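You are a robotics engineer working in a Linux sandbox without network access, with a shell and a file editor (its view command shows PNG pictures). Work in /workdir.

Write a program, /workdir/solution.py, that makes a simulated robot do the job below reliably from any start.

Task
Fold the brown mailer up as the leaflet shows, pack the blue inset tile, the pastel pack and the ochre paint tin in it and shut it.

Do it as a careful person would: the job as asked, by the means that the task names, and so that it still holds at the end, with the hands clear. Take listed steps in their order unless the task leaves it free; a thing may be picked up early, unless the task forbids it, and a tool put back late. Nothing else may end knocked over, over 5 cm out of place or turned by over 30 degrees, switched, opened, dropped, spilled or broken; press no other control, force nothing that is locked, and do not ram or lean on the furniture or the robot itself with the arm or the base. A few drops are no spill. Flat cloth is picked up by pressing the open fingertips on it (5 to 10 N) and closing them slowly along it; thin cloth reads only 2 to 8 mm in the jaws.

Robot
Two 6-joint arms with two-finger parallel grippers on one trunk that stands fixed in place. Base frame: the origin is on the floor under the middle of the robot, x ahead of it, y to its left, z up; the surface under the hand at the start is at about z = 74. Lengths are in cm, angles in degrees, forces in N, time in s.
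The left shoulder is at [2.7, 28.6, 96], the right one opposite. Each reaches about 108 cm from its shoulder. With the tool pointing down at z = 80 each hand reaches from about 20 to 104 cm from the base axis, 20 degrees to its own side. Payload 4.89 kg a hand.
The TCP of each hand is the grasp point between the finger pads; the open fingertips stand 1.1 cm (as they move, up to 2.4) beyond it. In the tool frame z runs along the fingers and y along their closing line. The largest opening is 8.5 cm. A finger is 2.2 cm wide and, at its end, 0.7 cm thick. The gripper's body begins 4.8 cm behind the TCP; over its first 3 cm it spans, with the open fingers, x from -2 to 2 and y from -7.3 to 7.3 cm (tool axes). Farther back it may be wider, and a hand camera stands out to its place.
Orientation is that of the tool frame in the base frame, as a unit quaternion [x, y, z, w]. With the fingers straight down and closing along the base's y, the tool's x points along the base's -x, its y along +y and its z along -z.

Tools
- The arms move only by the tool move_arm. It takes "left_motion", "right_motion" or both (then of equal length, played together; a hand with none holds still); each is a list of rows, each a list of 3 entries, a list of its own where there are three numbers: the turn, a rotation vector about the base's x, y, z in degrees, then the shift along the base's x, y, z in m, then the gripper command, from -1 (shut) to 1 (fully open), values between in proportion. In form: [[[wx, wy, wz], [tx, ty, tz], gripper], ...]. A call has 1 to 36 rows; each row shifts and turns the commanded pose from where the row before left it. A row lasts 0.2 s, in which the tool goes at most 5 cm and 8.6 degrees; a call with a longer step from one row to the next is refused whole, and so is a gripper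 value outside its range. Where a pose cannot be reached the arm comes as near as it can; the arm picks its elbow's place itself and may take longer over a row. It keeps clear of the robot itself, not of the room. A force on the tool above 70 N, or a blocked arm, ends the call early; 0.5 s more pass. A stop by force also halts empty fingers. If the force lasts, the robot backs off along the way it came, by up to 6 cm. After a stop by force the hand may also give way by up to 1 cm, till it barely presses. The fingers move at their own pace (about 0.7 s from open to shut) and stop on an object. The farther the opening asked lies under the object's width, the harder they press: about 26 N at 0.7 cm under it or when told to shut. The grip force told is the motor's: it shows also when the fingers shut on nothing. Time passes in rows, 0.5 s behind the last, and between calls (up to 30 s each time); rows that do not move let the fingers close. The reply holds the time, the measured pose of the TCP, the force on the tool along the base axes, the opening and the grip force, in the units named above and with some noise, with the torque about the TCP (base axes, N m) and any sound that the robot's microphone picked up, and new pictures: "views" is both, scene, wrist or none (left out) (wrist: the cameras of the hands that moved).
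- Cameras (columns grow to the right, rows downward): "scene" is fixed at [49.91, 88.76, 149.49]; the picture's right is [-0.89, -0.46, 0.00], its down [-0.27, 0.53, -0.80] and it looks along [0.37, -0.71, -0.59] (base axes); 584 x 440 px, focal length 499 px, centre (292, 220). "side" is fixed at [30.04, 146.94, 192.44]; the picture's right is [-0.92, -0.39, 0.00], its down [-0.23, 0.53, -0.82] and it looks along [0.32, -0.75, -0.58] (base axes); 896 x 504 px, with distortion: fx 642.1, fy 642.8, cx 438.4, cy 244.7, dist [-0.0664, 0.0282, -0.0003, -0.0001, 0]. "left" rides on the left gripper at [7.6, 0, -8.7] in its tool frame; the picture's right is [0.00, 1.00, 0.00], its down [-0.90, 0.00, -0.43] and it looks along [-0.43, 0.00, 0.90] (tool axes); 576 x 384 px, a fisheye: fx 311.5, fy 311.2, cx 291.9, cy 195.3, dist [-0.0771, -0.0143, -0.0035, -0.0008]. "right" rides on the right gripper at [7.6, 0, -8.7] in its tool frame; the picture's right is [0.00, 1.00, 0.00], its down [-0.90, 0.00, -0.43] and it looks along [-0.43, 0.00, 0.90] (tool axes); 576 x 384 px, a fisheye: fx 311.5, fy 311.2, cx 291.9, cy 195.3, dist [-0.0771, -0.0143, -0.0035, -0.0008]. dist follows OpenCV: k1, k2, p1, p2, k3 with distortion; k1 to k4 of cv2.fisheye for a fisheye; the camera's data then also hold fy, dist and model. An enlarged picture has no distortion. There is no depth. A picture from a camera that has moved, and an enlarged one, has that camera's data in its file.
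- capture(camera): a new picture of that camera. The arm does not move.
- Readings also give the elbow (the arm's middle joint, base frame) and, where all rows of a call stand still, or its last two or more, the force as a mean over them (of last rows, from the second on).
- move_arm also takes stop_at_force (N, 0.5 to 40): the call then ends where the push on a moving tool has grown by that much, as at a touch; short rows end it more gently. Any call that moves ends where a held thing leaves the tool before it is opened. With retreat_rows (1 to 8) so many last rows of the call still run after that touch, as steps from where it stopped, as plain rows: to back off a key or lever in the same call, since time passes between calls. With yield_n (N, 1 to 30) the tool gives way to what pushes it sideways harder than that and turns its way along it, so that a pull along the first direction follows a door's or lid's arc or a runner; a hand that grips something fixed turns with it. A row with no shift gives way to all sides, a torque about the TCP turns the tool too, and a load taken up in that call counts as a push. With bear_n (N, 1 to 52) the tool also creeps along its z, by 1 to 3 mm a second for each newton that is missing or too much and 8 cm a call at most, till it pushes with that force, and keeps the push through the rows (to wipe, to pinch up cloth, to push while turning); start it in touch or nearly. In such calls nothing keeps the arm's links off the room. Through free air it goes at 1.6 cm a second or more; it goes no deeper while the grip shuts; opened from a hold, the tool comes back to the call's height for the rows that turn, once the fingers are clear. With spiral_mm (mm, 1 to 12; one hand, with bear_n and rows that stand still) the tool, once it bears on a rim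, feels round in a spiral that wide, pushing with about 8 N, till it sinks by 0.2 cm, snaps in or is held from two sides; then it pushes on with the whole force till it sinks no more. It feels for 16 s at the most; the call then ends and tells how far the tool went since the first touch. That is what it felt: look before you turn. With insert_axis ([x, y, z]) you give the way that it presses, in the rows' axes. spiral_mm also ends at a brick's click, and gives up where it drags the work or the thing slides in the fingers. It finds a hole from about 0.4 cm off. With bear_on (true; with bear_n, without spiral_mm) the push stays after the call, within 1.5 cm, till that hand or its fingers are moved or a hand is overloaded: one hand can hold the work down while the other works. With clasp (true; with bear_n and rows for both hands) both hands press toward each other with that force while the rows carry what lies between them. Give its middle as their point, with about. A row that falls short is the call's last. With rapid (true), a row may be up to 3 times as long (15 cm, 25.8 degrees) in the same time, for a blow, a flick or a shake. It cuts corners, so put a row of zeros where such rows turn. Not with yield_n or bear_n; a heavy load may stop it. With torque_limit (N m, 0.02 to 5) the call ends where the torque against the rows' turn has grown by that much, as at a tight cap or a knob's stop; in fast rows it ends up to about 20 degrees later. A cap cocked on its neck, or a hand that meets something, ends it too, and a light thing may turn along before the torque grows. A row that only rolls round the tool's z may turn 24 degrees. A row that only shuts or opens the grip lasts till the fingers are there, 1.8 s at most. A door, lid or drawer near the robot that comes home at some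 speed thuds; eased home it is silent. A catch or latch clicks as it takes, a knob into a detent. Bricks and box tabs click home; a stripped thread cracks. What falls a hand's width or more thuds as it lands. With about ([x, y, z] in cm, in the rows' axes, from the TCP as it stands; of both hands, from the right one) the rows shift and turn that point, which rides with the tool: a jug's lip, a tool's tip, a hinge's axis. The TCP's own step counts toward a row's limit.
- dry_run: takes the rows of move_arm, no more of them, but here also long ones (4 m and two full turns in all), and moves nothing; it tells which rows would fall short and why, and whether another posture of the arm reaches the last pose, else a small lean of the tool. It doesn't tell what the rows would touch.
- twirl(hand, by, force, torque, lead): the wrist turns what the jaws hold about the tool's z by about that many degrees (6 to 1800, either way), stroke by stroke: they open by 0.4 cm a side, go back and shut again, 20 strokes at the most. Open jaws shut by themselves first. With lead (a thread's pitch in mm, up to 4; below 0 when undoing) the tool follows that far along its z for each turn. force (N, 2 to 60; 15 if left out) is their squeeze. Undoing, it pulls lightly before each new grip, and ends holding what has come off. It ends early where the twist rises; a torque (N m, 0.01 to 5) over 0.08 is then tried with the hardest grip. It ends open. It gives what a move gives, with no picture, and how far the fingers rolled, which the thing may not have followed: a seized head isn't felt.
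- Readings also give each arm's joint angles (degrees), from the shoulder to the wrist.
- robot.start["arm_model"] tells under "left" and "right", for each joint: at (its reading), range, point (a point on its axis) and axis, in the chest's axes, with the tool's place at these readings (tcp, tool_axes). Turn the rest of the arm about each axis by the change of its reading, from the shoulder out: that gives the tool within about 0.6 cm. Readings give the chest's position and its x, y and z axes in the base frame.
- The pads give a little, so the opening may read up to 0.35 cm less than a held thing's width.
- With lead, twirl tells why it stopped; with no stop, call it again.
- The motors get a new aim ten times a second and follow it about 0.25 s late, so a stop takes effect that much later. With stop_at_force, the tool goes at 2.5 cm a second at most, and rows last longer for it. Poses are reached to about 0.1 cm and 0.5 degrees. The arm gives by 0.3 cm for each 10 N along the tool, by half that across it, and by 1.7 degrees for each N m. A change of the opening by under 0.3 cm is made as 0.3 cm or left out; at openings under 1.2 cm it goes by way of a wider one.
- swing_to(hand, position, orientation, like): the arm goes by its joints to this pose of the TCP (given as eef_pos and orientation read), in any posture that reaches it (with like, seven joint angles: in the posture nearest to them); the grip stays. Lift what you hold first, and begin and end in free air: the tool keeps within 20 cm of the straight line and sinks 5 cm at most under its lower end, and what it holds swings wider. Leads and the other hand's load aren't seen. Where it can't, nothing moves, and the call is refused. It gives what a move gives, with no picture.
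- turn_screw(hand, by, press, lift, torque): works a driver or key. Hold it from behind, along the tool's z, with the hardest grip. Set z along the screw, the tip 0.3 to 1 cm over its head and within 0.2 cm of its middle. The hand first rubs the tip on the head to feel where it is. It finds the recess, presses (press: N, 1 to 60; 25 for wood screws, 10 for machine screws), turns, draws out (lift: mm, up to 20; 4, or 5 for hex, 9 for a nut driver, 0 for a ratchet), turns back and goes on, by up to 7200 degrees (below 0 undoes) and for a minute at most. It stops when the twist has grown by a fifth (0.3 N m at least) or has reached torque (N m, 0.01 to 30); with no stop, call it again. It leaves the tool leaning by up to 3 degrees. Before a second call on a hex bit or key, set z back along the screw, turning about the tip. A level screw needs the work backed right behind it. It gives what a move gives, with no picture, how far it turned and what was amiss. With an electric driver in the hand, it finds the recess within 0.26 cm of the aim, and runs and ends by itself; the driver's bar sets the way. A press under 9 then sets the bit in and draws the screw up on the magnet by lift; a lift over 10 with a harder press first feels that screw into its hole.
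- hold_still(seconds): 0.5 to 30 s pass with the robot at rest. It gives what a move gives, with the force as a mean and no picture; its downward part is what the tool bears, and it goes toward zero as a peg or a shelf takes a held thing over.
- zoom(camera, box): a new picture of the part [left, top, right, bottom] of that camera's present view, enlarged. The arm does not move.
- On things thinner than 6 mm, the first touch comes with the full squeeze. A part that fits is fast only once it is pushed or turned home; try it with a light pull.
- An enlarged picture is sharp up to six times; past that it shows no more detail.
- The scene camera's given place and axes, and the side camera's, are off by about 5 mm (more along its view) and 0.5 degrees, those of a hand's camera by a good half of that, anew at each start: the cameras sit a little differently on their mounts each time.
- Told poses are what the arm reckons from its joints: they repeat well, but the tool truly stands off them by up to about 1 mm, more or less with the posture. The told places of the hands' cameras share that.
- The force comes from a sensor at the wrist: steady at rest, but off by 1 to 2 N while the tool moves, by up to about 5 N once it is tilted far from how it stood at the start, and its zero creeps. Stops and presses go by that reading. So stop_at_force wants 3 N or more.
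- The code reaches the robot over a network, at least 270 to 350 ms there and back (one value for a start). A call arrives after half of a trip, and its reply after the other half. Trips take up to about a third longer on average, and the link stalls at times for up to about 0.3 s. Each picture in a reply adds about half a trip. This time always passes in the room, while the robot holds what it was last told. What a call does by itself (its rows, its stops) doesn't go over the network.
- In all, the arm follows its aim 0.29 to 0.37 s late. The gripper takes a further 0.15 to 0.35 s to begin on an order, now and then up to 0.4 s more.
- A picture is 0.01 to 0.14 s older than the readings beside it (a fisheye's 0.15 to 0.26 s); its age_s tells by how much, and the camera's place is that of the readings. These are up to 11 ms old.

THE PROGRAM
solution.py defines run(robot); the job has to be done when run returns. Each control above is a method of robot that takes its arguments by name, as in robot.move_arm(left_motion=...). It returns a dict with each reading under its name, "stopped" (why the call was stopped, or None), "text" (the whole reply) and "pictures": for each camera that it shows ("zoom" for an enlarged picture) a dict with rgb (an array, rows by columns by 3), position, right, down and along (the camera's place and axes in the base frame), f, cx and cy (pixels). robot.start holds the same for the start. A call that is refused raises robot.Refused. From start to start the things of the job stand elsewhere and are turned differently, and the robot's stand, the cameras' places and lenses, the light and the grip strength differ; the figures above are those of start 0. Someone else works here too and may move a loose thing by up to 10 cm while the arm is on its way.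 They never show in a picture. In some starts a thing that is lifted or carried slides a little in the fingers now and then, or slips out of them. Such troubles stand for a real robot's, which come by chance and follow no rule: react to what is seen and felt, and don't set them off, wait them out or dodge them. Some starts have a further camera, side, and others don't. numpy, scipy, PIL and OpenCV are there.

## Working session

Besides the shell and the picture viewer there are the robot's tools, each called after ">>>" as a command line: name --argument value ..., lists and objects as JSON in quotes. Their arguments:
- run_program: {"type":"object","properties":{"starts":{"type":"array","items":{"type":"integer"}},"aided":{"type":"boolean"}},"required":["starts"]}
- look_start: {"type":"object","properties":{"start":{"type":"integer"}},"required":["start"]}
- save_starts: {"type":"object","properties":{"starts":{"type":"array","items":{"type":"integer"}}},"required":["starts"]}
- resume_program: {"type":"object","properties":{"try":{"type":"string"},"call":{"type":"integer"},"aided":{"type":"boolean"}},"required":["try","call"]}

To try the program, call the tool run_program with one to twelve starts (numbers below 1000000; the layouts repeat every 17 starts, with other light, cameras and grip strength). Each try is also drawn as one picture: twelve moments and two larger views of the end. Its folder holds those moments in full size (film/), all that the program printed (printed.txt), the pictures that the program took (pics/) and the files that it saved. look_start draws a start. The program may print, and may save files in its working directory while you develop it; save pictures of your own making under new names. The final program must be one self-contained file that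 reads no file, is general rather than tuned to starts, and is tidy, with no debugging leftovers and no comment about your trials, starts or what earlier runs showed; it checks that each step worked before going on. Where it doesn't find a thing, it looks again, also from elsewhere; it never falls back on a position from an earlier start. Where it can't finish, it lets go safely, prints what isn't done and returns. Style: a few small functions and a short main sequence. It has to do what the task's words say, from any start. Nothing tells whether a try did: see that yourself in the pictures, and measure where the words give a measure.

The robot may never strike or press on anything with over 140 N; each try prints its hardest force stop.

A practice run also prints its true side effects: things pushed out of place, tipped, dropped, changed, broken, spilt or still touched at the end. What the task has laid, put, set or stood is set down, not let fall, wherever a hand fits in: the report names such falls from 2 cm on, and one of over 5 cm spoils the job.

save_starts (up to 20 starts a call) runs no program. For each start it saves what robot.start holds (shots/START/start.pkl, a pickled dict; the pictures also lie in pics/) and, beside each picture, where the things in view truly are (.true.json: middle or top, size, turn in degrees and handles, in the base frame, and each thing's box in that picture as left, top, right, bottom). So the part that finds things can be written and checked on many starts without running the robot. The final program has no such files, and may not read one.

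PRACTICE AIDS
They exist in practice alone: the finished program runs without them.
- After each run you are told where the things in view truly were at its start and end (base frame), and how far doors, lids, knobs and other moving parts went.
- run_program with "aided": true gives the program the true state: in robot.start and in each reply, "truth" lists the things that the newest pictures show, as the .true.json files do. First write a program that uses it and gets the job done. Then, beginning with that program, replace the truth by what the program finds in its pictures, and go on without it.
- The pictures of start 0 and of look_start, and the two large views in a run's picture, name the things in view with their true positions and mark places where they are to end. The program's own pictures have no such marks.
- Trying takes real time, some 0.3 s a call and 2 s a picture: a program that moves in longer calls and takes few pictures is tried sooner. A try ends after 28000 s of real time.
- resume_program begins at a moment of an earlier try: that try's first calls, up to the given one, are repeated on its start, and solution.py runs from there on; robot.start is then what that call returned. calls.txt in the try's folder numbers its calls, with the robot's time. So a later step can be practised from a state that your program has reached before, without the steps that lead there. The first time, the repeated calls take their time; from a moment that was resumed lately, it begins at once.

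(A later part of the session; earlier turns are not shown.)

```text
truly, parts that move: brown mailer left front ear turns from 90 (shut) to 0 (open) degrees: -0 at the start, -9.9 to 163.2 on the way, 89.8 at the end; brown mailer left inner wall turns from 90 (shut) to 0 (open) degrees: 0 at the start, 0 to 109.7 on the way, 88.6 at the end; brown mailer left wall top turns from 90 (shut) to 0 (open) degrees: 0 at the start, -0.2 to 99.2 on the way, 90.8 at the end; brown mailer left outer wall turns from 90 (shut) to 0 (open) degrees: 0 at the start, 0 to 90.4 on the way, 89.6 at the end; brown mailer front wall turns from 90 (shut) to 0 (open) degrees: 0 at the start, 0 to 139.7 on the way, 89.3 at the end; brown mailer right inner wall turns from 90 (shut) to 0 (open) degrees: 0 at the start, 0 to 110.1 on the way, 87.9 at the end; brown mailer right front ear turns from 90 (shut) to 0 (open) degrees: -0 at the start, -9.9 to 155 on the way, 89.6 at the end; brown mailer right wall top turns from 90 (shut) to 0 (open) degrees: 0 at the start, -0.1 to 99.4 on the way, 91.4 at the end

start 82604: the program ran to its end; ended at 754 s after 297 calls; force stops 0; side effects: none; picture: runs/070_start82604/film.png
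truly, at the start (base frame, cm): brown mailer middle [71.3, -2.1, 74.1], turned -100.0 degrees; blue inset tile middle [80.7, 33.3, 74.8], turned -80.0 degrees; brown mailer inside top [71.7, -2.1, 74.3], turned -100.0 degrees; pastel pack middle [71.0, -30.7, 74.8], turned -12.0 degrees; ochre paint tin middle [91.3, -25.0, 74.8], turned -102.0 degrees; brown mailer left front ear middle [64.1, 12.2, 74.1], turned to -0.0 degrees (shut 90.0, open 0.0); brown mailer left inner wall middle [74.7, 18.1, 74.1], turned to 0.0 degrees (shut 90.0, open 0.0); brown mailer left wall top middle [74.1, 14.7, 74.1], turned to 0.0 degrees (shut 90.0, open 0.0); brown mailer left outer wall middle [73.5, 11.2, 74.1], turned to 0.0 degrees (shut 90.0, open 0.0); brown mailer left back ear middle [82.7, 9.0, 74.1], turned to 0.0 degrees (shut 90.0, open 0.0); brown mailer right front ear middle [59.8, -13.2, 74.1], turned to -0.0 degrees (shut 90.0, open 0.0); brown mailer front wall middle [61.9, -0.5, 74.1], turned to 0.0 degrees (shut 90.0, open 0.0); brown mailer right inner wall middle [67.8, -22.2, 74.1], turned to 0.0 degrees (shut 90.0, open 0.0); brown mailer right wall top middle [68.4, -18.8, 74.1], turned to 0.0 degrees (shut 90.0, open 0.0); brown mailer right outer wall middle [69.0, -15.4, 74.1], turned to 0.0 degrees (shut 90.0, open 0.0); brown mailer back wall middle [80.7, -3.7, 74.1], turned to -0.0 degrees (shut 90.0, open 0.0)
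truly, at the end (base frame, cm): brown mailer middle [67.3, -4.7, 74.1], turned -90.0 degrees; blue inset tile middle [64.6, -1.9, 75.1], turned -90.0 degrees; brown mailer inside top [67.7, -4.7, 74.3], turned -90.0 degrees; pastel pack middle [67.7, -8.2, 75.1], turned 0.0 degrees; ochre paint tin middle [70.3, -1.4, 75.1], turned -119.0 degrees; brown mailer right wall top middle [67.3, -14.7, 80.4], turned to 92.0 degrees (shut 90.0, open 0.0); brown mailer left wall top middle [67.4, 5.3, 80.4], turned to 91.4 degrees (shut 90.0, open 0.0); brown mailer right outer wall middle [67.3, -15.0, 77.3], turned to 89.6 degrees (shut 90.0, open 0.0); brown mailer right front ear middle [63.7, -14.7, 77.2], turned to 89.6 degrees (shut 90.0, open 0.0); brown mailer left outer wall middle [67.4, 5.7, 77.3], turned to 89.6 degrees (shut 90.0, open 0.0); brown mailer left front ear middle [63.8, 5.4, 77.2], turned to 89.6 degrees (shut 90.0, open 0.0); brown mailer right inner wall middle [67.3, -14.3, 77.3], turned to 87.4 degrees (shut 90.0, open 0.0); brown mailer right lid wing middle [67.3, -13.7, 77.9], turned to 95.3 degrees (shut 90.0, open 0.0); brown mailer left inner wall middle [67.4, 5.0, 77.3], turned to 87.9 degrees (shut 90.0, open 0.0); brown mailer left lid wing middle [67.4, 4.3, 77.9], turned to 94.6 degrees (shut 90.0, open 0.0); brown mailer right back ear middle [70.8, -14.7, 77.1], turned to 89.6 degrees (shut 90.0, open 0.0)
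truly, parts that move: brown mailer left front ear turns from 90 (shut) to 0 (open) degrees: -0 at the start, -6.6 to 164.6 on the way, 89.6 at the end; brown mailer left inner wall turns from 90 (shut) to 0 (open) degrees: 0 at the start, 0 to 109 on the way, 87.9 at the end; brown mailer left wall top turns from 90 (shut) to 0 (open) degrees: 0 at the start, -0.2 to 99.2 on the way, 91.4 at the end; brown mailer left outer wall turns from 90 (shut) to 0 (open) degrees: 0 at the start, 0 to 90.4 on the way, 89.6 at the end; brown mailer left back ear turns from 90 (shut) to 0 (open) degrees: 0 at the start, -31.5 to 147.8 on the way, 89.6 at the end; brown mailer right front ear turns from 90 (shut) to 0 (open) degrees: -0 at the start, -6.6 to 157.1 on the way, 89.6 at the end; brown mailer front wall turns from 90 (shut) to 0 (open) degrees: 0 at the start, 0 to 138 on the way, 89.5 at the end; brown mailer right inner wall turns from 90 (shut) to 0 (open) degrees: 0 at the start, 0 to 110.3 on the way, 87.4 at the end

start 82605: the program ran to its end; ended at 694 s after 271 calls; force stops 0; side effects: none; picture: runs/070_start82605/film.png
truly, at the start (base frame, cm): brown mailer middle [72.3, -1.5, 74.1], turned -114.0 degrees; blue inset tile middle [65.0, 21.6, 74.8], turned -93.0 degrees; brown mailer inside top [72.6, -1.6, 74.3], turned -114.0 degrees; pastel pack middle [73.8, -38.6, 74.8], turned -32.0 degrees; ochre paint tin middle [83.9, -31.4, 74.8], turned -53.0 degrees; brown mailer left front ear middle [68.9, 14.1, 74.1], turned to -0.0 degrees (shut 90.0, open 0.0); brown mailer front wall middle [63.6, 2.4, 74.1], turned to 0.0 degrees (shut 90.0, open 0.0); brown mailer right inner wall middle [64.0, -20.1, 74.1],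 turned to 0.0 degrees (shut 90.0, open 0.0); brown mailer left outer wall middle [77.8, 10.9, 74.1], turned to 0.0 degrees (shut 90.0, open 0.0); brown mailer right wall top middle [65.4, -17.0, 74.1], turned to 0.0 degrees (shut 90.0, open 0.0); brown mailer left wall top middle [79.2, 14.0, 74.1], turned to 0.0 degrees (shut 90.0, open 0.0); brown mailer left inner wall middle [80.6, 17.2, 74.1], turned to 0.0 degrees (shut 90.0, open 0.0); brown mailer right outer wall middle [66.8, -13.8, 74.1], turned to 0.0 degrees (shut 90.0, open 0.0); brown mailer right back ear middle [75.7, -17.1, 74.1], turned to 0.0 degrees (shut 90.0, open 0.0); brown mailer right front ear middle [58.5, -9.4, 74.1], turned to -0.0 degrees (shut 90.0, open 0.0); brown mailer left back ear middle [86.1, 6.5, 74.1], turned to 0.0 degrees (shut 90.0, open 0.0)
truly, at the end (base frame, cm): brown mailer middle [68.3, -4.8, 74.1], turned -90.0 degrees; blue inset tile middle [65.7, -1.7, 75.1], turned -91.0 degrees; brown mailer inside top [68.7, -4.8, 74.3], turned -90.0 degrees; pastel pack middle [68.6, -8.0, 75.1], turned -1.0 degrees; ochre paint tin middle [70.9, -1.7, 75.1], turned -63.0 degrees; brown mailer left lid wing middle [72.5, 4.3, 86.9], turned to 93.6 degrees (shut 90.0, open 0.0); brown mailer left wall top middle [68.4, 5.3, 80.5], turned to 88.3 degrees (shut 90.0, open 0.0); brown mailer left outer wall middle [68.4, 5.6, 77.3], turned to 89.6 degrees (shut 90.0, open 0.0); brown mailer left inner wall middle [68.4, 4.9, 77.4], turned to 91.0 degrees (shut 90.0, open 0.0); brown mailer left front ear middle [64.9, 5.3, 77.2], turned to 89.7 degrees (shut 90.0, open 0.0); brown mailer tuck flap middle [74.9, -4.8, 95.7], turned to -0.0 degrees (shut 90.0, open 0.0);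 brown mailer left back ear middle [71.9, 5.2, 77.2], turned to 89.6 degrees (shut 90.0, open 0.0); brown mailer lid middle [74.8, -4.8, 86.7], turned to -0.9 degrees (shut 90.0, open 0.0); brown mailer front wall middle [61.9, -4.7, 77.3], turned to 90.0 degrees (shut 90.0, open 0.0); brown mailer back wall middle [74.7, -4.8, 77.3], turned to 90.2 degrees (shut 90.0, open 0.0); brown mailer right lid wing middle [72.3, -13.8, 86.9], turned to 94.5 degrees (shut 90.0, open 0.0)
truly, parts that move: brown mailer left front ear turns from 90 (shut) to 0 (open) degrees: -0 at the start, -9.1 to 163.9 on the way, 89.7 at the end; brown mailer front wall turns from 90 (shut) to 0 (open) degrees: 0 at the start, 0 to 139.2 on the way, 90 at the end; brown mailer right inner wall turns from 90 (shut) to 0 (open) degrees: 0 at the start, 0 to 101.8 on the way, 89.8 at the end; brown mailer left outer wall turns from 90 (shut) to 0 (open) degrees: 0 at the start, 0 to 90.5 on the way, 89.6 at the end; brown mailer right wall top turns from 90 (shut) to 0 (open) degrees: 0 at the start, -0.1 to 99.4 on the way, 89.6 at the end; brown mailer left wall top turns from 90 (shut) to 0 (open) degrees: 0 at the start, -0.2 to 98.9 on the way, 88.3 at the end; brown mailer left inner wall turns from 90 (shut) to 0 (open) degrees: 0 at the start, 0 to 108.5 on the way, 91 at the end; brown mailer right outer wall turns from 90 (shut) to 0 (open) degrees: 0 at the start, 0 to 90.4 on the way, 89.6 at the end
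Stopped, because the mailer is not held down. Not done: shut the mailer.

start 82606: the program ran to its end; ended at 841 s after 330 calls; force stops 0; side effects: none; picture: runs/070_start82606/film.png
truly, at the start (base frame, cm): brown mailer middle [73.8, -5.6, 74.1], turned -78.0 degrees; blue inset tile middle [75.7, 36.7, 74.8], turned -108.0 degrees; brown mailer inside top [74.2, -5.5, 74.3], turned -78.0 degrees; pastel pack middle [67.6, -34.1, 74.8], turned -1.0 degrees; ochre paint tin middle [88.7, -35.0, 74.8], turned -98.0 degrees; brown mailer left inner wall middle [69.4, 14.3, 74.1], turned to 0.0 degrees (shut 90.0, open 0.0); brown mailer left wall top middle [70.1, 11.0, 74.1], turned to 0.0 degrees (shut 90.0, open 0.0); brown mailer left outer wall middle [70.9, 7.6, 74.1], turned to 0.0 degrees (shut 90.0, open 0.0); brown mailer left front ear middle [61.8, 4.9, 74.1], turned to -0.0 degrees (shut 90.0, open 0.0); brown mailer right front ear middle [67.4, -20.2, 74.1], turned to -0.0 degrees (shut 90.0, open 0.0); brown mailer right inner wall middle [78.2, -25.6, 74.1], turned to 0.0 degrees (shut 90.0, open 0.0); brown mailer right wall top middle [77.5, -22.2, 74.1], turned to 0.0 degrees (shut 90.0, open 0.0); brown mailer left back ear middle [80.2, 9.0, 74.1], turned to 0.0 degrees (shut 90.0, open 0.0); brown mailer right outer wall middle [76.7, -18.8, 74.1], turned to 0.0 degrees (shut 90.0, open 0.0); brown mailer front wall middle [64.5, -7.7, 74.1], turned to 0.0 degrees (shut 90.0, open 0.0); brown mailer right back ear middle [85.8, -16.2, 74.1], turned to 0.0 degrees (shut 90.0, open 0.0)
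truly, at the end (base frame, cm): brown mailer middle [67.4, -4.6, 74.1], turned -90.0 degrees; blue inset tile middle [64.8, -1.7, 75.1], turned -89.0 degrees; brown mailer inside top [67.8, -4.6, 74.3], turned -90.0 degrees; pastel pack middle [67.8, -8.0, 75.1], turned 1.0 degrees; ochre paint tin middle [70.4, -1.6, 75.1], turned -115.0 degrees; brown mailer right wall top middle [67.5, -14.6, 80.5], turned to 88.2 degrees (shut 90.0, open 0.0); brown mailer left wall top middle [67.3, 5.4, 80.5], turned to 87.2 degrees (shut 90.0, open 0.0); brown mailer right outer wall middle [67.5, -14.9, 77.3], turned to 89.6 degrees (shut 90.0, open 0.0); brown mailer right front ear middle [63.9, -14.6, 77.2], turned to 89.6 degrees (shut 90.0, open 0.0); brown mailer right inner wall middle [67.5, -14.2, 77.4], turned to 91.1 degrees (shut 90.0, open 0.0); brown mailer left outer wall middle [67.3, 5.8, 77.3], turned to 89.6 degrees (shut 90.0, open 0.0); brown mailer right lid wing middle [67.4, -13.6, 77.9], turned to 94.4 degrees (shut 90.0, open 0.0); brown mailer left front ear middle [63.8, 5.4, 77.2], turned to 89.6 degrees (shut 90.0, open 0.0); brown mailer right back ear middle [70.9, -14.6, 77.1], turned to 89.6 degrees (shut 90.0, open 0.0); brown mailer left inner wall middle [67.3, 5.1, 77.4], turned to 92.1 degrees (shut 90.0, open 0.0); brown mailer left lid wing middle [67.3, 4.4, 77.9], turned to 94.8 degrees (shut 90.0, open 0.0)
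truly, parts that move: brown mailer left inner wall turns from 90 (shut) to 0 (open) degrees: 0 at the start, 0 to 108.5 on the way, 92.1 at the end; brown mailer left wall top turns from 90 (shut) to 0 (open) degrees: 0 at the start, -0.2 to 99.5 on the way, 87.2 at the end; brown mailer left outer wall turns from 90 (shut) to 0 (open) degrees: 0 at the start, 0 to 90.4 on the way, 89.6 at the end; brown mailer left front ear turns from 90 (shut) to 0 (open) degrees: -0 at the start, -5.7 to 159.3 on the way, 89.6 at the end; brown mailer right front ear turns from 90 (shut) to 0 (open) degrees: -0 at the start, -5.7 to 157.5 on the way, 89.6 at the end; brown mailer right inner wall turns from 90 (shut) to 0 (open) degrees: 0 at the start, 0 to 109.7 on the way, 91.1 at the end; brown mailer right wall top turns from 90 (shut) to 0 (open) degrees: 0 at the start, -0.2 to 99.4 on the way, 88.2 at the end; brown mailer left back ear turns from 90 (shut) to 0 (open) degrees: 0 at the start, -27.1 to 148.6 on the way, 89.6 at the end

start 82607: the program ran to its end; ended at 801 s after 309 calls; force stops 0; side effects: none; picture: runs/070_start82607/film.png
truly, at the start (base frame, cm): brown mailer middle [72.4, -5.1, 74.1], turned -118.0 degrees; blue inset tile middle [69.0, 34.3, 74.8], turned -54.0 degrees; brown mailer inside top [72.8, -5.3, 74.3], turned -118.0 degrees; pastel pack middle [74.9, -29.6, 74.8], turned 2.0 degrees; ochre paint tin middle [78.8, -36.8, 74.8], turned -93.0 degrees; brown mailer right inner wall middle [62.8, -23.1, 74.1], turned to 0.0 degrees (shut 90.0, open 0.0); brown mailer left front ear middle [70.2, 10.7, 74.1], turned to -0.0 degrees (shut 90.0, open 0.0); brown mailer right wall top middle [64.4,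 -20.1, 74.1], turned to 0.0 degrees (shut 90.0, open 0.0); brown mailer right back ear middle [74.6, -20.9, 74.1], turned to 0.0 degrees (shut 90.0, open 0.0); brown mailer front wall middle [64.0, -0.6, 74.1], turned to 0.0 degrees (shut 90.0, open 0.0); brown mailer right lid wing middle [83.8, -24.3, 74.1], turned to 0.0 degrees (shut 90.0, open 0.0); brown mailer right outer wall middle [66.0, -17.0, 74.1], turned to 0.0 degrees (shut 90.0, open 0.0); brown mailer left outer wall middle [78.8, 6.8, 74.1], turned to 0.0 degrees (shut 90.0, open 0.0); brown mailer left wall top middle [80.5, 9.9, 74.1], turned to 0.0 degrees (shut 90.0, open 0.0); brown mailer left inner wall middle [82.1, 12.9, 74.1], turned to 0.0 degrees (shut 90.0, open 0.0)
truly, at the end (base frame, cm): brown mailer middle [68.0, -4.5, 74.1], turned -91.0 degrees; blue inset tile middle [65.4, -1.3, 75.1], turned 0.0 degrees; brown mailer inside top [68.4, -4.5, 74.3], turned -91.0 degrees; pastel pack middle [68.1, -7.7, 75.1], turned -1.0 degrees; ochre paint tin middle [70.9, -1.4, 75.1], turned -112.0 degrees; brown mailer right wall top middle [67.8, -14.5, 80.4], turned to 90.6 degrees (shut 90.0, open 0.0); brown mailer left wall top middle [68.2, 5.5, 80.4], turned to 91.0 degrees (shut 90.0, open 0.0); brown mailer right outer wall middle [67.8, -14.8, 77.3], turned to 89.6 degrees (shut 90.0, open 0.0); brown mailer right front ear middle [64.2, -14.4, 77.2], turned to 89.6 degrees (shut 90.0, open 0.0); brown mailer left outer wall middle [68.2, 5.9, 77.3], turned to 89.6 degrees (shut 90.0, open 0.0); brown mailer right inner wall middle [67.8, -14.1, 77.3], turned to 88.7 degrees (shut 90.0, open 0.0); brown mailer left front ear middle [64.6, 5.6, 77.2], turned to 89.8 degrees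 (shut 90.0, open 0.0); brown mailer right lid wing middle [67.8, -13.5, 77.9], turned to 95.4 degrees (shut 90.0, open 0.0); brown mailer right back ear middle [71.2, -14.6, 77.1], turned to 89.6 degrees (shut 90.0, open 0.0); brown mailer left inner wall middle [68.2, 5.2, 77.3], turned to 88.3 degrees (shut 90.0, open 0.0); brown mailer left lid wing middle [68.2, 4.5, 77.9], turned to 94.5 degrees (shut 90.0, open 0.0)
truly, parts that move: brown mailer right inner wall turns from 90 (shut) to 0 (open) degrees: 0 at the start, 0 to 109.3 on the way, 88.7 at the end; brown mailer left front ear turns from 90 (shut) to 0 (open) degrees: -0 at the start, -10.5 to 163.6 on the way, 89.8 at the end; brown mailer right wall top turns from 90 (shut) to 0 (open) degrees: 0 at the start, -0.2 to 99.5 on the way, 90.6 at the end; brown mailer right back ear turns from 90 (shut) to 0 (open) degrees: 0 at the start, -51.6 to 150.7 on the way, 89.6 at the end; brown mailer front wall turns from 90 (shut) to 0 (open) degrees: 0 at the start, 0 to 139.9 on the way, 89.3 at the end; brown mailer right lid wing turns from 90 (shut) to 0 (open) degrees: 0 at the start, -28.9 to 160.8 on the way, 95.4 at the end; brown mailer right outer wall turns from 90 (shut) to 0 (open) degrees: 0 at the start, 0 to 90.4 on the way, 89.6 at the end; brown mailer left outer wall turns from 90 (shut) to 0 (open) degrees: 0 at the start, 0 to 90.4 on the way, 89.6 at the end

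start 82608: the program ran to its end; ended at 787 s after 311 calls; force stops 0; side effects: none; picture: runs/070_start82608/film.png
truly, at the start (base frame, cm): brown mailer middle [74.0, -2.3, 74.1], turned -93.0 degrees; blue inset tile middle [86.7, 24.6, 74.8], turned -54.0 degrees; brown mailer inside top [74.4, -2.3, 74.3], turned -93.0 degrees; pastel pack middle [68.5, -33.8, 74.8], turned -32.0 degrees; ochre paint tin middle [86.0, -23.9, 74.8], turned -82.0 degrees; brown mailer left front ear middle [65.3, 11.1, 74.1], turned to -0.0 degrees (shut 90.0, open 0.0); brown mailer left inner wall middle [75.1, 18.1, 74.1], turned to 0.0 degrees (shut 90.0, open 0.0); brown mailer left wall top middle [74.9, 14.7, 74.1], turned to 0.0 degrees (shut 90.0, open 0.0); brown mailer left outer wall middle [74.7, 11.2, 74.1], turned to 0.0 degrees (shut 90.0, open 0.0); brown mailer left back ear middle [84.1, 10.0, 74.1], turned to 0.0 degrees (shut 90.0, open 0.0); brown mailer front wall middle [64.5, -1.8, 74.1], turned to 0.0 degrees (shut 90.0, open 0.0); brown mailer right front ear middle [63.9, -14.6, 74.1], turned to -0.0 degrees (shut 90.0, open 0.0); brown mailer right inner wall middle [72.9, -22.7, 74.1], turned to 0.0 degrees (shut 90.0, open 0.0); brown mailer right wall top middle [73.1, -19.3, 74.1], turned to 0.0 degrees (shut 90.0, open 0.0); brown mailer right outer wall middle [73.3, -15.8, 74.1], turned to 0.0 degrees (shut 90.0, open 0.0); brown mailer back wall middle [83.5, -2.8, 74.1], turned to -0.0 degrees (shut 90.0, open 0.0)
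truly, at the end (base frame, cm): brown mailer middle [67.5, -4.4, 74.1], turned -89.0 degrees; blue inset tile middle [65.0, -1.4, 75.1], turned 1.0 degrees; brown mailer inside top [67.9, -4.4, 74.3], turned -89.0 degrees; ochre paint tin middle [70.4, -1.3, 75.1], turned -90.0 degrees; brown mailer right wall top middle [67.7, -14.5, 80.5], turned to 86.6 degrees (shut 90.0, open 0.0); brown mailer left wall top middle [67.4, 5.6, 80.5], turned to 87.1 degrees (shut 90.0, open 0.0); brown mailer right outer wall middle [67.7, -14.8, 77.3], turned to 89.6 degrees (shut 90.0, open 0.0); brown mailer right front ear middle [64.1, -14.5, 77.2], turned to 89.6 degrees (shut 90.0, open 0.0); brown mailer right inner wall middle [67.7, -14.1, 77.4], turned to 92.7 degrees (shut 90.0, open 0.0); brown mailer left outer wall middle [67.4, 5.9, 77.3], turned to 89.6 degrees (shut 90.0, open 0.0); brown mailer right lid wing middle [67.6, -13.5, 77.9], turned to 94.0 degrees (shut 90.0, open 0.0); brown mailer left front ear middle [63.8, 5.5, 77.2], turned to 89.6 degrees (shut 90.0, open 0.0); brown mailer right back ear middle [71.1, -14.4, 77.1], turned to 89.6 degrees (shut 90.0, open 0.0); brown mailer left inner wall middle [67.4, 5.2, 77.4], turned to 92.2 degrees (shut 90.0, open 0.0); brown mailer left lid wing middle [67.4, 4.5, 77.9], turned to 95.3 degrees (shut 90.0, open 0.0); brown mailer left back ear middle [70.9, 5.6, 77.1], turned to 89.6 degrees (shut 90.0, open 0.0)
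truly, parts that move: brown mailer left front ear turns from 90 (shut) to 0 (open) degrees: -0 at the start, -8.8 to 160.7 on the way, 89.6 at the end; brown mailer left inner wall turns from 90 (shut) to 0 (open) degrees: 0 at the start, 0 to 108.1 on the way, 92.2 at the end; brown mailer left wall top turns from 90 (shut) to 0 (open) degrees: 0 at the start, -0.2 to 99.4 on the way, 87.1 at the end; brown mailer left outer wall turns from 90 (shut) to 0 (open) degrees: 0 at the start, 0 to 90.4 on the way, 89.6 at the end; brown mailer left back ear turns from 90 (shut) to 0 (open) degrees: 0 at the start, -26.4 to 147.9 on the way, 89.6 at the end; brown mailer front wall turns from 90 (shut) to 0 (open) degrees: 0 at the start, 0 to 139.1 on the way, 89.3 at the end; brown mailer right front ear turns from 90 (shut) to 0 (open) degrees: -0 at the start, -8.8 to 156.5 on the way, 89.6 at the end; brown mailer right inner wall turns from 90 (shut) to 0 (open) degrees: 0 at the start, 0 to 109.4 on the way, 92.7 at the end

start 82609: the program ran to its end; ended at 786 s after 305 calls; force stops 0; side effects: none; picture: runs/070_start82609/film.png
truly, at the start (base frame, cm): brown mailer middle [73.9, -6.4, 74.1], turned -73.0 degrees; blue inset tile middle [79.6, 33.5, 74.8], turned -57.0 degrees; brown mailer inside top [74.2, -6.3, 74.3], turned -73.0 degrees; pastel pack middle [73.5, -34.8, 74.8], turned -33.0 degrees; ochre paint tin middle [95.6, -20.9, 74.8], turned -108.0 degrees; brown mailer left inner wall middle [68.1, 13.1, 74.1], turned to 0.0 degrees (shut 90.0, open 0.0); brown mailer left wall top middle [69.0, 9.8, 74.1], turned to 0.0 degrees (shut 90.0, open 0.0); brown mailer left outer wall middle [70.0, 6.5, 74.1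], turned to 0.0 degrees (shut 90.0, open 0.0); brown mailer left front ear middle [61.2, 3.2, 74.1], turned to -0.0 degrees (shut 90.0, open 0.0); brown mailer right inner wall middle [79.7, -26.0, 74.1], turned to 0.0 degrees (shut 90.0, open 0.0); brown mailer left back ear middle [79.2, 8.6, 74.1], turned to 0.0 degrees (shut 90.0, open 0.0); brown mailer right front ear middle [68.5, -21.4, 74.1], turned to -0.0 degrees (shut 90.0, open 0.0); brown mailer right wall top middle [78.7, -22.7, 74.1], turned to 0.0 degrees (shut 90.0, open 0.0); brown mailer right outer wall middle [77.7, -19.4, 74.1], turned to 0.0 degrees (shut 90.0, open 0.0); brown mailer front wall middle [64.7, -9.2, 74.1], turned to 0.0 degrees (shut 90.0, open 0.0); brown mailer right back ear middle [86.6, -16.1, 74.1], turned to 0.0 degrees (shut 90.0, open 0.0)
truly, at the end (base frame, cm): brown mailer middle [67.6, -4.4, 74.1], turned -88.0 degrees; blue inset tile middle [64.8, -1.4, 75.1], turned -88.0 degrees; brown mailer inside top [68.0, -4.4, 74.3], turned -88.0 degrees; ochre paint tin middle [70.4, -1.4, 75.1], turned -123.0 degrees; brown mailer right wall top middle [68.0, -14.5, 80.4], turned to 91.2 degrees (shut 90.0, open 0.0); brown mailer left wall top middle [67.3, 5.6, 80.5], turned to 87.2 degrees (shut 90.0, open 0.0); brown mailer right outer wall middle [68.0, -14.8, 77.3], turned to 89.6 degrees (shut 90.0, open 0.0); brown mailer right front ear middle [64.4, -14.6, 77.2], turned to 89.6 degrees (shut 90.0, open 0.0); brown mailer left outer wall middle [67.3, 5.9, 77.3], turned to 89.6 degrees (shut 90.0, open 0.0); brown mailer right inner wall middle [68.0, -14.1, 77.3], turned to 88.2 degrees (shut 90.0, open 0.0); brown mailer right lid wing middle [67.9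, -13.5, 77.9], turned to 93.1 degrees (shut 90.0, open 0.0); brown mailer left front ear middle [63.8, 5.5, 77.2], turned to 89.6 degrees (shut 90.0, open 0.0); brown mailer left inner wall middle [67.3, 5.2, 77.4], turned to 92.2 degrees (shut 90.0, open 0.0); brown mailer left lid wing middle [67.4, 4.6, 77.9], turned to 93.8 degrees (shut 90.0, open 0.0); brown mailer left back ear middle [70.8, 5.7, 77.1], turned to 89.6 degrees (shut 90.0, open 0.0); brown mailer lid middle [67.7, -4.4, 80.2], turned to 91.0 degrees (shut 90.0, open 0.0)
truly, parts that move: brown mailer left inner wall turns from 90 (shut) to 0 (open) degrees: 0 at the start, 0 to 109.7 on the way, 92.2 at the end; brown mailer left wall top turns from 90 (shut) to 0 (open) degrees: 0 at the start, -0.1 to 99.4 on the way, 87.2 at the end; brown mailer left outer wall turns from 90 (shut) to 0 (open) degrees: 0 at the start, 0 to 90.4 on the way, 89.6 at the end; brown mailer left front ear turns from 90 (shut) to 0 (open) degrees: -0 at the start, -8.1 to 160 on the way, 89.6 at the end; brown mailer right inner wall turns from 90 (shut) to 0 (open) degrees: 0 at the start, 0 to 109.1 on the way, 88.2 at the end; brown mailer left back ear turns from 90 (shut) to 0 (open) degrees: 0 at the start, -26 to 148 on the way, 89.6 at the end; brown mailer right front ear turns from 90 (shut) to 0 (open) degrees: -0 at the start, -8.1 to 157.2 on the way, 89.6 at the end; brown mailer right wall top turns from 90 (shut) to 0 (open) degrees: 0 at the start, -0.2 to 99.1 on the way, 91.2 at the end

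start 82610: the program ran to its end; ended at 795 s after 323 calls; force stops 0; side effects: none; picture: runs/070_start82610/film.png
truly, at the start (base frame, cm): brown mailer middle [73.2, -5.9, 74.1], turned -109.0 degrees; blue inset tile middle [75.3, 31.8, 74.8], turned -60.0 degrees; brown mailer inside top [73.5, -6.0, 74.3], turned -109.0 degrees; pastel pack middle [74.8, -36.9, 74.8], turned -2.0 degrees; ochre paint tin middle [94.2, -31.0, 74.8], turned -105.0 degrees; brown mailer right inner wall middle [66.4, -25.2, 74.1], turned to 0.0 degrees (shut 90.0, open 0.0); brown mailer right wall top middle [67.6, -21.9, 74.1], turned to 0.0 degrees (shut 90.0, open 0.0); brown mailer right front ear middle [60.0, -14.9, 74.1], turned to -0.0 degrees (shut 90.0, open 0.0); brown mailer right outer wall middle [68.7, -18.6, 74.1], turned to 0.0 degrees (shut 90.0, open 0.0); brown mailer right back ear middle [77.8, -21.1, 74.1], turned to 0.0 degrees (shut 90.0, open 0.0); brown mailer front wall middle [64.2, -2.8, 74.1], turned to 0.0 degrees (shut 90.0, open 0.0); brown mailer left front ear middle [68.5, 9.3, 74.1], turned to -0.0 degrees (shut 90.0, open 0.0); brown mailer right lid wing middle [87.4, -23.1, 74.1], turned to 0.0 degrees (shut 90.0, open 0.0); brown mailer back wall middle [82.2, -9.1, 74.1], turned to -0.0 degrees (shut 90.0, open 0.0); brown mailer left outer wall middle [77.6, 6.8, 74.1], turned to 0.0 degrees (shut 90.0, open 0.0); brown mailer left wall top middle [78.8, 10.1, 74.1], turned to 0.0 degrees (shut 90.0, open 0.0)
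truly, at the end (base frame, cm): brown mailer middle [67.8, -4.6, 74.1], turned -91.0 degrees; blue inset tile middle [65.0, -1.5, 75.1], turned -91.0 degrees; pastel pack middle [68.0, -7.9, 75.1], turned -1.0 degrees; ochre paint tin middle [70.7, -1.8, 75.1], turned -118.0 degrees; brown mailer right wall top middle [67.7, -14.6, 80.5], turned to 89.4 degrees (shut 90.0, open 0.0); brown mailer left wall top middle [67.9, 5.5, 80.5], turned to 88.2 degrees (shut 90.0, open 0.0); brown mailer right outer wall middle [67.7, -14.9, 77.3], turned to 89.6 degrees (shut 90.0, open 0.0); brown mailer right front ear middle [64.1, -14.5, 77.2], turned to 89.6 degrees (shut 90.0, open 0.0); brown mailer left outer wall middle [67.9, 5.8, 77.3], turned to 89.6 degrees (shut 90.0, open 0.0); brown mailer left front ear middle [64.4, 5.5, 77.2], turned to 89.6 degrees (shut 90.0, open 0.0); brown mailer right inner wall middle [67.7, -14.2, 77.4], turned to 90.0 degrees (shut 90.0, open 0.0); brown mailer right lid wing middle [67.7, -13.6, 77.9], turned to 93.7 degrees (shut 90.0, open 0.0); brown mailer left inner wall middle [67.9, 5.1, 77.4], turned to 91.2 degrees (shut 90.0, open 0.0); brown mailer left lid wing middle [67.9, 4.5, 77.9], turned to 93.3 degrees (shut 90.0, open 0.0); brown mailer right back ear middle [71.1, -14.6, 77.1], turned to 89.6 degrees (shut 90.0, open 0.0); brown mailer left back ear middle [71.4, 5.4, 77.1], turned to 89.6 degrees (shut 90.0, open 0.0)
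truly, parts that move: brown mailer right inner wall turns from 90 (shut) to 0 (open) degrees: 0 at the start, 0 to 109.7 on the way, 90 at the end; brown mailer right wall top turns from 90 (shut) to 0 (open) degrees: 0 at the start, -0.2 to 99.3 on the way, 89.4 at the end; brown mailer right front ear turns from 90 (shut) to 0 (open) degrees: -0 at the start, -6.8 to 156.8 on the way, 89.6 at the end; brown mailer right outer wall turns from 90 (shut) to 0 (open) degrees: 0 at the start, 0 to 90.4 on the way, 89.6 at the end; brown mailer right back ear turns from 90 (shut) to 0 (open) degrees: 0 at the start, -51.7 to 147.5 on the way, 89.6 at the end; brown mailer front wall turns from 90 (shut) to 0 (open) degrees: 0 at the start, 0 to 138.1 on the way, 89.4 at the end; brown mailer left front ear turns from 90 (shut) to 0 (open) degrees: -0 at the start, -6.8 to 162.9 on the way, 89.6 at the end; brown mailer right lid wing turns from 90 (shut) to 0 (open) degrees: 0 at the start, -29.7 to 157.9 on the way, 93.7 at the end

start 82611: the program ran to its end; ended at 814 s after 332 calls; force stops 0; side effects: none; picture: runs/070_start82611/film.png
truly, at the start (base frame, cm): brown mailer middle [76.0, -4.8, 74.1], turned -123.0 degrees; blue inset tile middle [83.1, 29.7, 74.8], turned -57.0 degrees; brown mailer inside top [76.3, -5.0, 74.3], turned -123.0 degrees; pastel pack middle [75.2, -38.2, 74.8], turned 5.0 degrees; ochre paint tin middle [84.0, -33.4, 74.8], turned -88.0 degrees; brown mailer left front ear middle [75.1, 11.1, 74.1], turned to -0.0 degrees (shut 90.0, open 0.0); brown mailer front wall middle [68.0, 0.4, 74.1], turned to 0.0 degrees (shut 90.0, open 0.0); brown mailer right inner wall middle [64.9, -21.9, 74.1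], turned to 0.0 degrees (shut 90.0, open 0.0); brown mailer right wall top middle [66.7, -19.0, 74.1], turned to 0.0 degrees (shut 90.0, open 0.0); brown mailer left outer wall middle [83.3, 6.6, 74.1], turned to 0.0 degrees (shut 90.0, open 0.0); brown mailer right front ear middle [61.1, -10.4, 74.1], turned to -0.0 degrees (shut 90.0, open 0.0); brown mailer left wall top middle [85.2, 9.5, 74.1], turned to 0.0 degrees (shut 90.0, open 0.0); brown mailer right back ear middle [76.9, -20.7, 74.1], turned to 0.0 degrees (shut 90.0, open 0.0); brown mailer left inner wall middle [87.1, 12.4, 74.1], turned to 0.0 degrees (shut 90.0, open 0.0); brown mailer right outer wall middle [68.6, -16.1, 74.1], turned to 0.0 degrees (shut 90.0, open 0.0); brown mailer right lid wing middle [85.7, -24.8, 74.1], turned to 0.0 degrees (shut 90.0, open 0.0)
truly, at the end (base frame, cm): brown mailer middle [68.1, -4.4, 74.1], turned -90.0 degrees; blue inset tile middle [65.7, -1.5, 75.1], turned -91.0 degrees; brown mailer inside top [68.5, -4.4, 74.3], turned -90.0 degrees; pastel pack middle [68.4, -7.8, 75.1], turned 0.0 degrees; ochre paint tin middle [70.7, -1.4, 75.1], turned -92.0 degrees; brown mailer left wall top middle [68.2, 5.6, 80.5], turned to 87.8 degrees (shut 90.0, open 0.0); brown mailer right wall top middle [68.1, -14.4, 80.5], turned to 87.2 degrees (shut 90.0, open 0.0); brown mailer left outer wall middle [68.2, 6.0, 77.3], turned to 89.6 degrees (shut 90.0, open 0.0); brown mailer right outer wall middle [68.0, -14.7, 77.3], turned to 89.6 degrees (shut 90.0, open 0.0); brown mailer right front ear middle [64.5, -14.4, 77.2], turned to 89.6 degrees (shut 90.0, open 0.0); brown mailer left front ear middle [64.7, 5.6, 77.2], turned to 89.8 degrees (shut 90.0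, open 0.0); brown mailer left inner wall middle [68.2, 5.3, 77.4], turned to 91.6 degrees (shut 90.0, open 0.0); brown mailer right inner wall middle [68.1, -14.0, 77.4], turned to 92.1 degrees (shut 90.0, open 0.0); brown mailer left lid wing middle [68.2, 4.7, 77.9], turned to 93.8 degrees (shut 90.0, open 0.0); brown mailer right lid wing middle [68.1, -13.5, 77.9], turned to 92.9 degrees (shut 90.0, open 0.0); brown mailer left back ear middle [71.7, 5.6, 77.1], turned to 89.6 degrees (shut 90.0, open 0.0)
truly, parts that move: brown mailer left front ear turns from 90 (shut) to 0 (open) degrees: -0 at the start, -8.2 to 162.9 on the way, 89.8 at the end; brown mailer front wall turns from 90 (shut) to 0 (open) degrees: 0 at the start, 0 to 138.8 on the way, 89.4 at the end; brown mailer right inner wall turns from 90 (shut) to 0 (open) degrees: 0 at the start, 0 to 109 on the way, 92.1 at the end; brown mailer right wall top turns from 90 (shut) to 0 (open) degrees: 0 at the start, -0.2 to 99.5 on the way, 87.2 at the end; brown mailer left outer wall turns from 90 (shut) to 0 (open) degrees: 0 at the start, 0 to 90.4 on the way, 89.6 at the end; brown mailer right front ear turns from 90 (shut) to 0 (open) degrees: -0 at the start, -8.2 to 156.2 on the way, 89.6 at the end; brown mailer left wall top turns from 90 (shut) to 0 (open) degrees: 0 at the start, -0.2 to 99.2 on the way, 87.8 at the end; brown mailer right back ear turns from 90 (shut) to 0 (open) degrees: 0 at the start, -49.4 to 148.8 on the way, 89.6 at the end

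start 82612: the program ran to its end; ended at 763 s after 303 calls; force stops 0; side effects: none; picture: runs/070_start82612/film.png
truly, at the start (base frame, cm): brown mailer middle [70.1, -1.7, 74.1], turned -106.0 degrees; blue inset tile middle [64.7, 31.7, 74.8], turned -99.0 degrees; brown mailer inside top [70.5, -1.8, 74.3], turned -106.0 degrees; pastel pack middle [69.8, -35.2, 74.8], turned -17.0 degrees; ochre paint tin middle [79.4, -31.6, 74.8], turned -100.0 degrees; brown mailer left front ear middle [64.6, 13.3, 74.1], turned to -0.0 degrees (shut 90.0, open 0.0); brown mailer right inner wall middle [64.4, -21.3, 74.1], turned to 0.0 degrees (shut 90.0, open 0.0); brown mailer left inner wall middle [75.7, 17.9, 74.1], turned to 0.0 degrees (shut 90.0, open 0.0); brown mailer left wall top middle [74.8, 14.6, 74.1], turned to 0.0 degrees (shut 90.0, open 0.0); brown mailer left outer wall middle [73.8, 11.3, 74.1], turned to 0.0 degrees (shut 90.0, open 0.0); brown mailer front wall middle [60.9, 0.9, 74.1], turned to 0.0 degrees (shut 90.0, open 0.0); brown mailer right wall top middle [65.4, -18.0, 74.1], turned to 0.0 degrees (shut 90.0, open 0.0); brown mailer right front ear middle [57.5, -11.4, 74.1], turned to -0.0 degrees (shut 90.0, open 0.0); brown mailer right outer wall middle [66.3, -14.7, 74.1], turned to 0.0 degrees (shut 90.0, open 0.0); brown mailer right back ear middle [75.6, -16.7, 74.1], turned to 0.0 degrees (shut 90.0, open 0.0); brown mailer left back ear middle [82.7, 8.1, 74.1], turned to 0.0 degrees (shut 90.0, open 0.0)
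truly, at the end (base frame, cm): brown mailer middle [67.2, -4.8, 74.1], turned -89.0 degrees; blue inset tile middle [64.7, -1.8, 75.1], turned -89.0 degrees; brown mailer inside top [67.6, -4.8, 74.3], turned -89.0 degrees; pastel pack middle [67.5, -8.2, 75.1], turned 1.0 degrees; ochre paint tin middle [70.2, -1.6, 75.1], turned -115.0 degrees; brown mailer right wall top middle [67.3, -14.8, 80.4], turned to 90.9 degrees (shut 90.0, open 0.0); brown mailer left wall top middle [67.1, 5.2, 80.5], turned to 88.5 degrees (shut 90.0, open 0.0); brown mailer right outer wall middle [67.3, -15.1, 77.3], turned to 89.6 degrees (shut 90.0, open 0.0); brown mailer right front ear middle [63.8, -14.8, 77.2], turned to 89.6 degrees (shut 90.0, open 0.0); brown mailer left outer wall middle [67.1, 5.6, 77.3], turned to 89.6 degrees (shut 90.0, open 0.0); brown mailer right inner wall middle [67.3, -14.4, 77.3], turned to 88.4 degrees (shut 90.0, open 0.0); brown mailer right lid wing middle [67.3, -13.8, 77.9], turned to 94.1 degrees (shut 90.0, open 0.0); brown mailer left front ear middle [63.6, 5.2, 77.2], turned to 89.8 degrees (shut 90.0, open 0.0); brown mailer left lid wing middle [67.1, 4.5, 77.9], turned to 89.0 degrees (shut 90.0, open 0.0); brown mailer left inner wall middle [67.1, 4.9, 77.4], turned to 90.9 degrees (shut 90.0, open 0.0); brown mailer right back ear middle [70.8, -14.8, 77.1], turned to 89.6 degrees (shut 90.0, open 0.0)
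truly, parts that move: brown mailer left front ear turns from 90 (shut) to 0 (open) degrees: -0 at the start, -7.2 to 164.4 on the way, 89.8 at the end; brown mailer right inner wall turns from 90 (shut) to 0 (open) degrees: 0 at the start, 0 to 109.5 on the way, 88.4 at the end; brown mailer left inner wall turns from 90 (shut) to 0 (open) degrees: 0 at the start, 0 to 109.6 on the way, 90.9 at the end; brown mailer left wall top turns from 90 (shut) to 0 (open) degrees: 0 at the start, -0.2 to 99.4 on the way, 88.5 at the end; brown mailer left outer wall turns from 90 (shut) to 0 (open) degrees: 0 at the start, 0 to 90.4 on the way, 89.6 at the end; brown mailer front wall turns from 90 (shut) to 0 (open) degrees: 0 at the start, 0 to 138.3 on the way, 89.4 at the end; brown mailer right wall top turns from 90 (shut) to 0 (open) degrees: 0 at the start, -0.1 to 99.5 on the way, 90.9 at the end; brown mailer right front ear turns from 90 (shut) to 0 (open) degrees: -0 at the start, -7.2 to 156.8 on the way, 89.6 at the end
```

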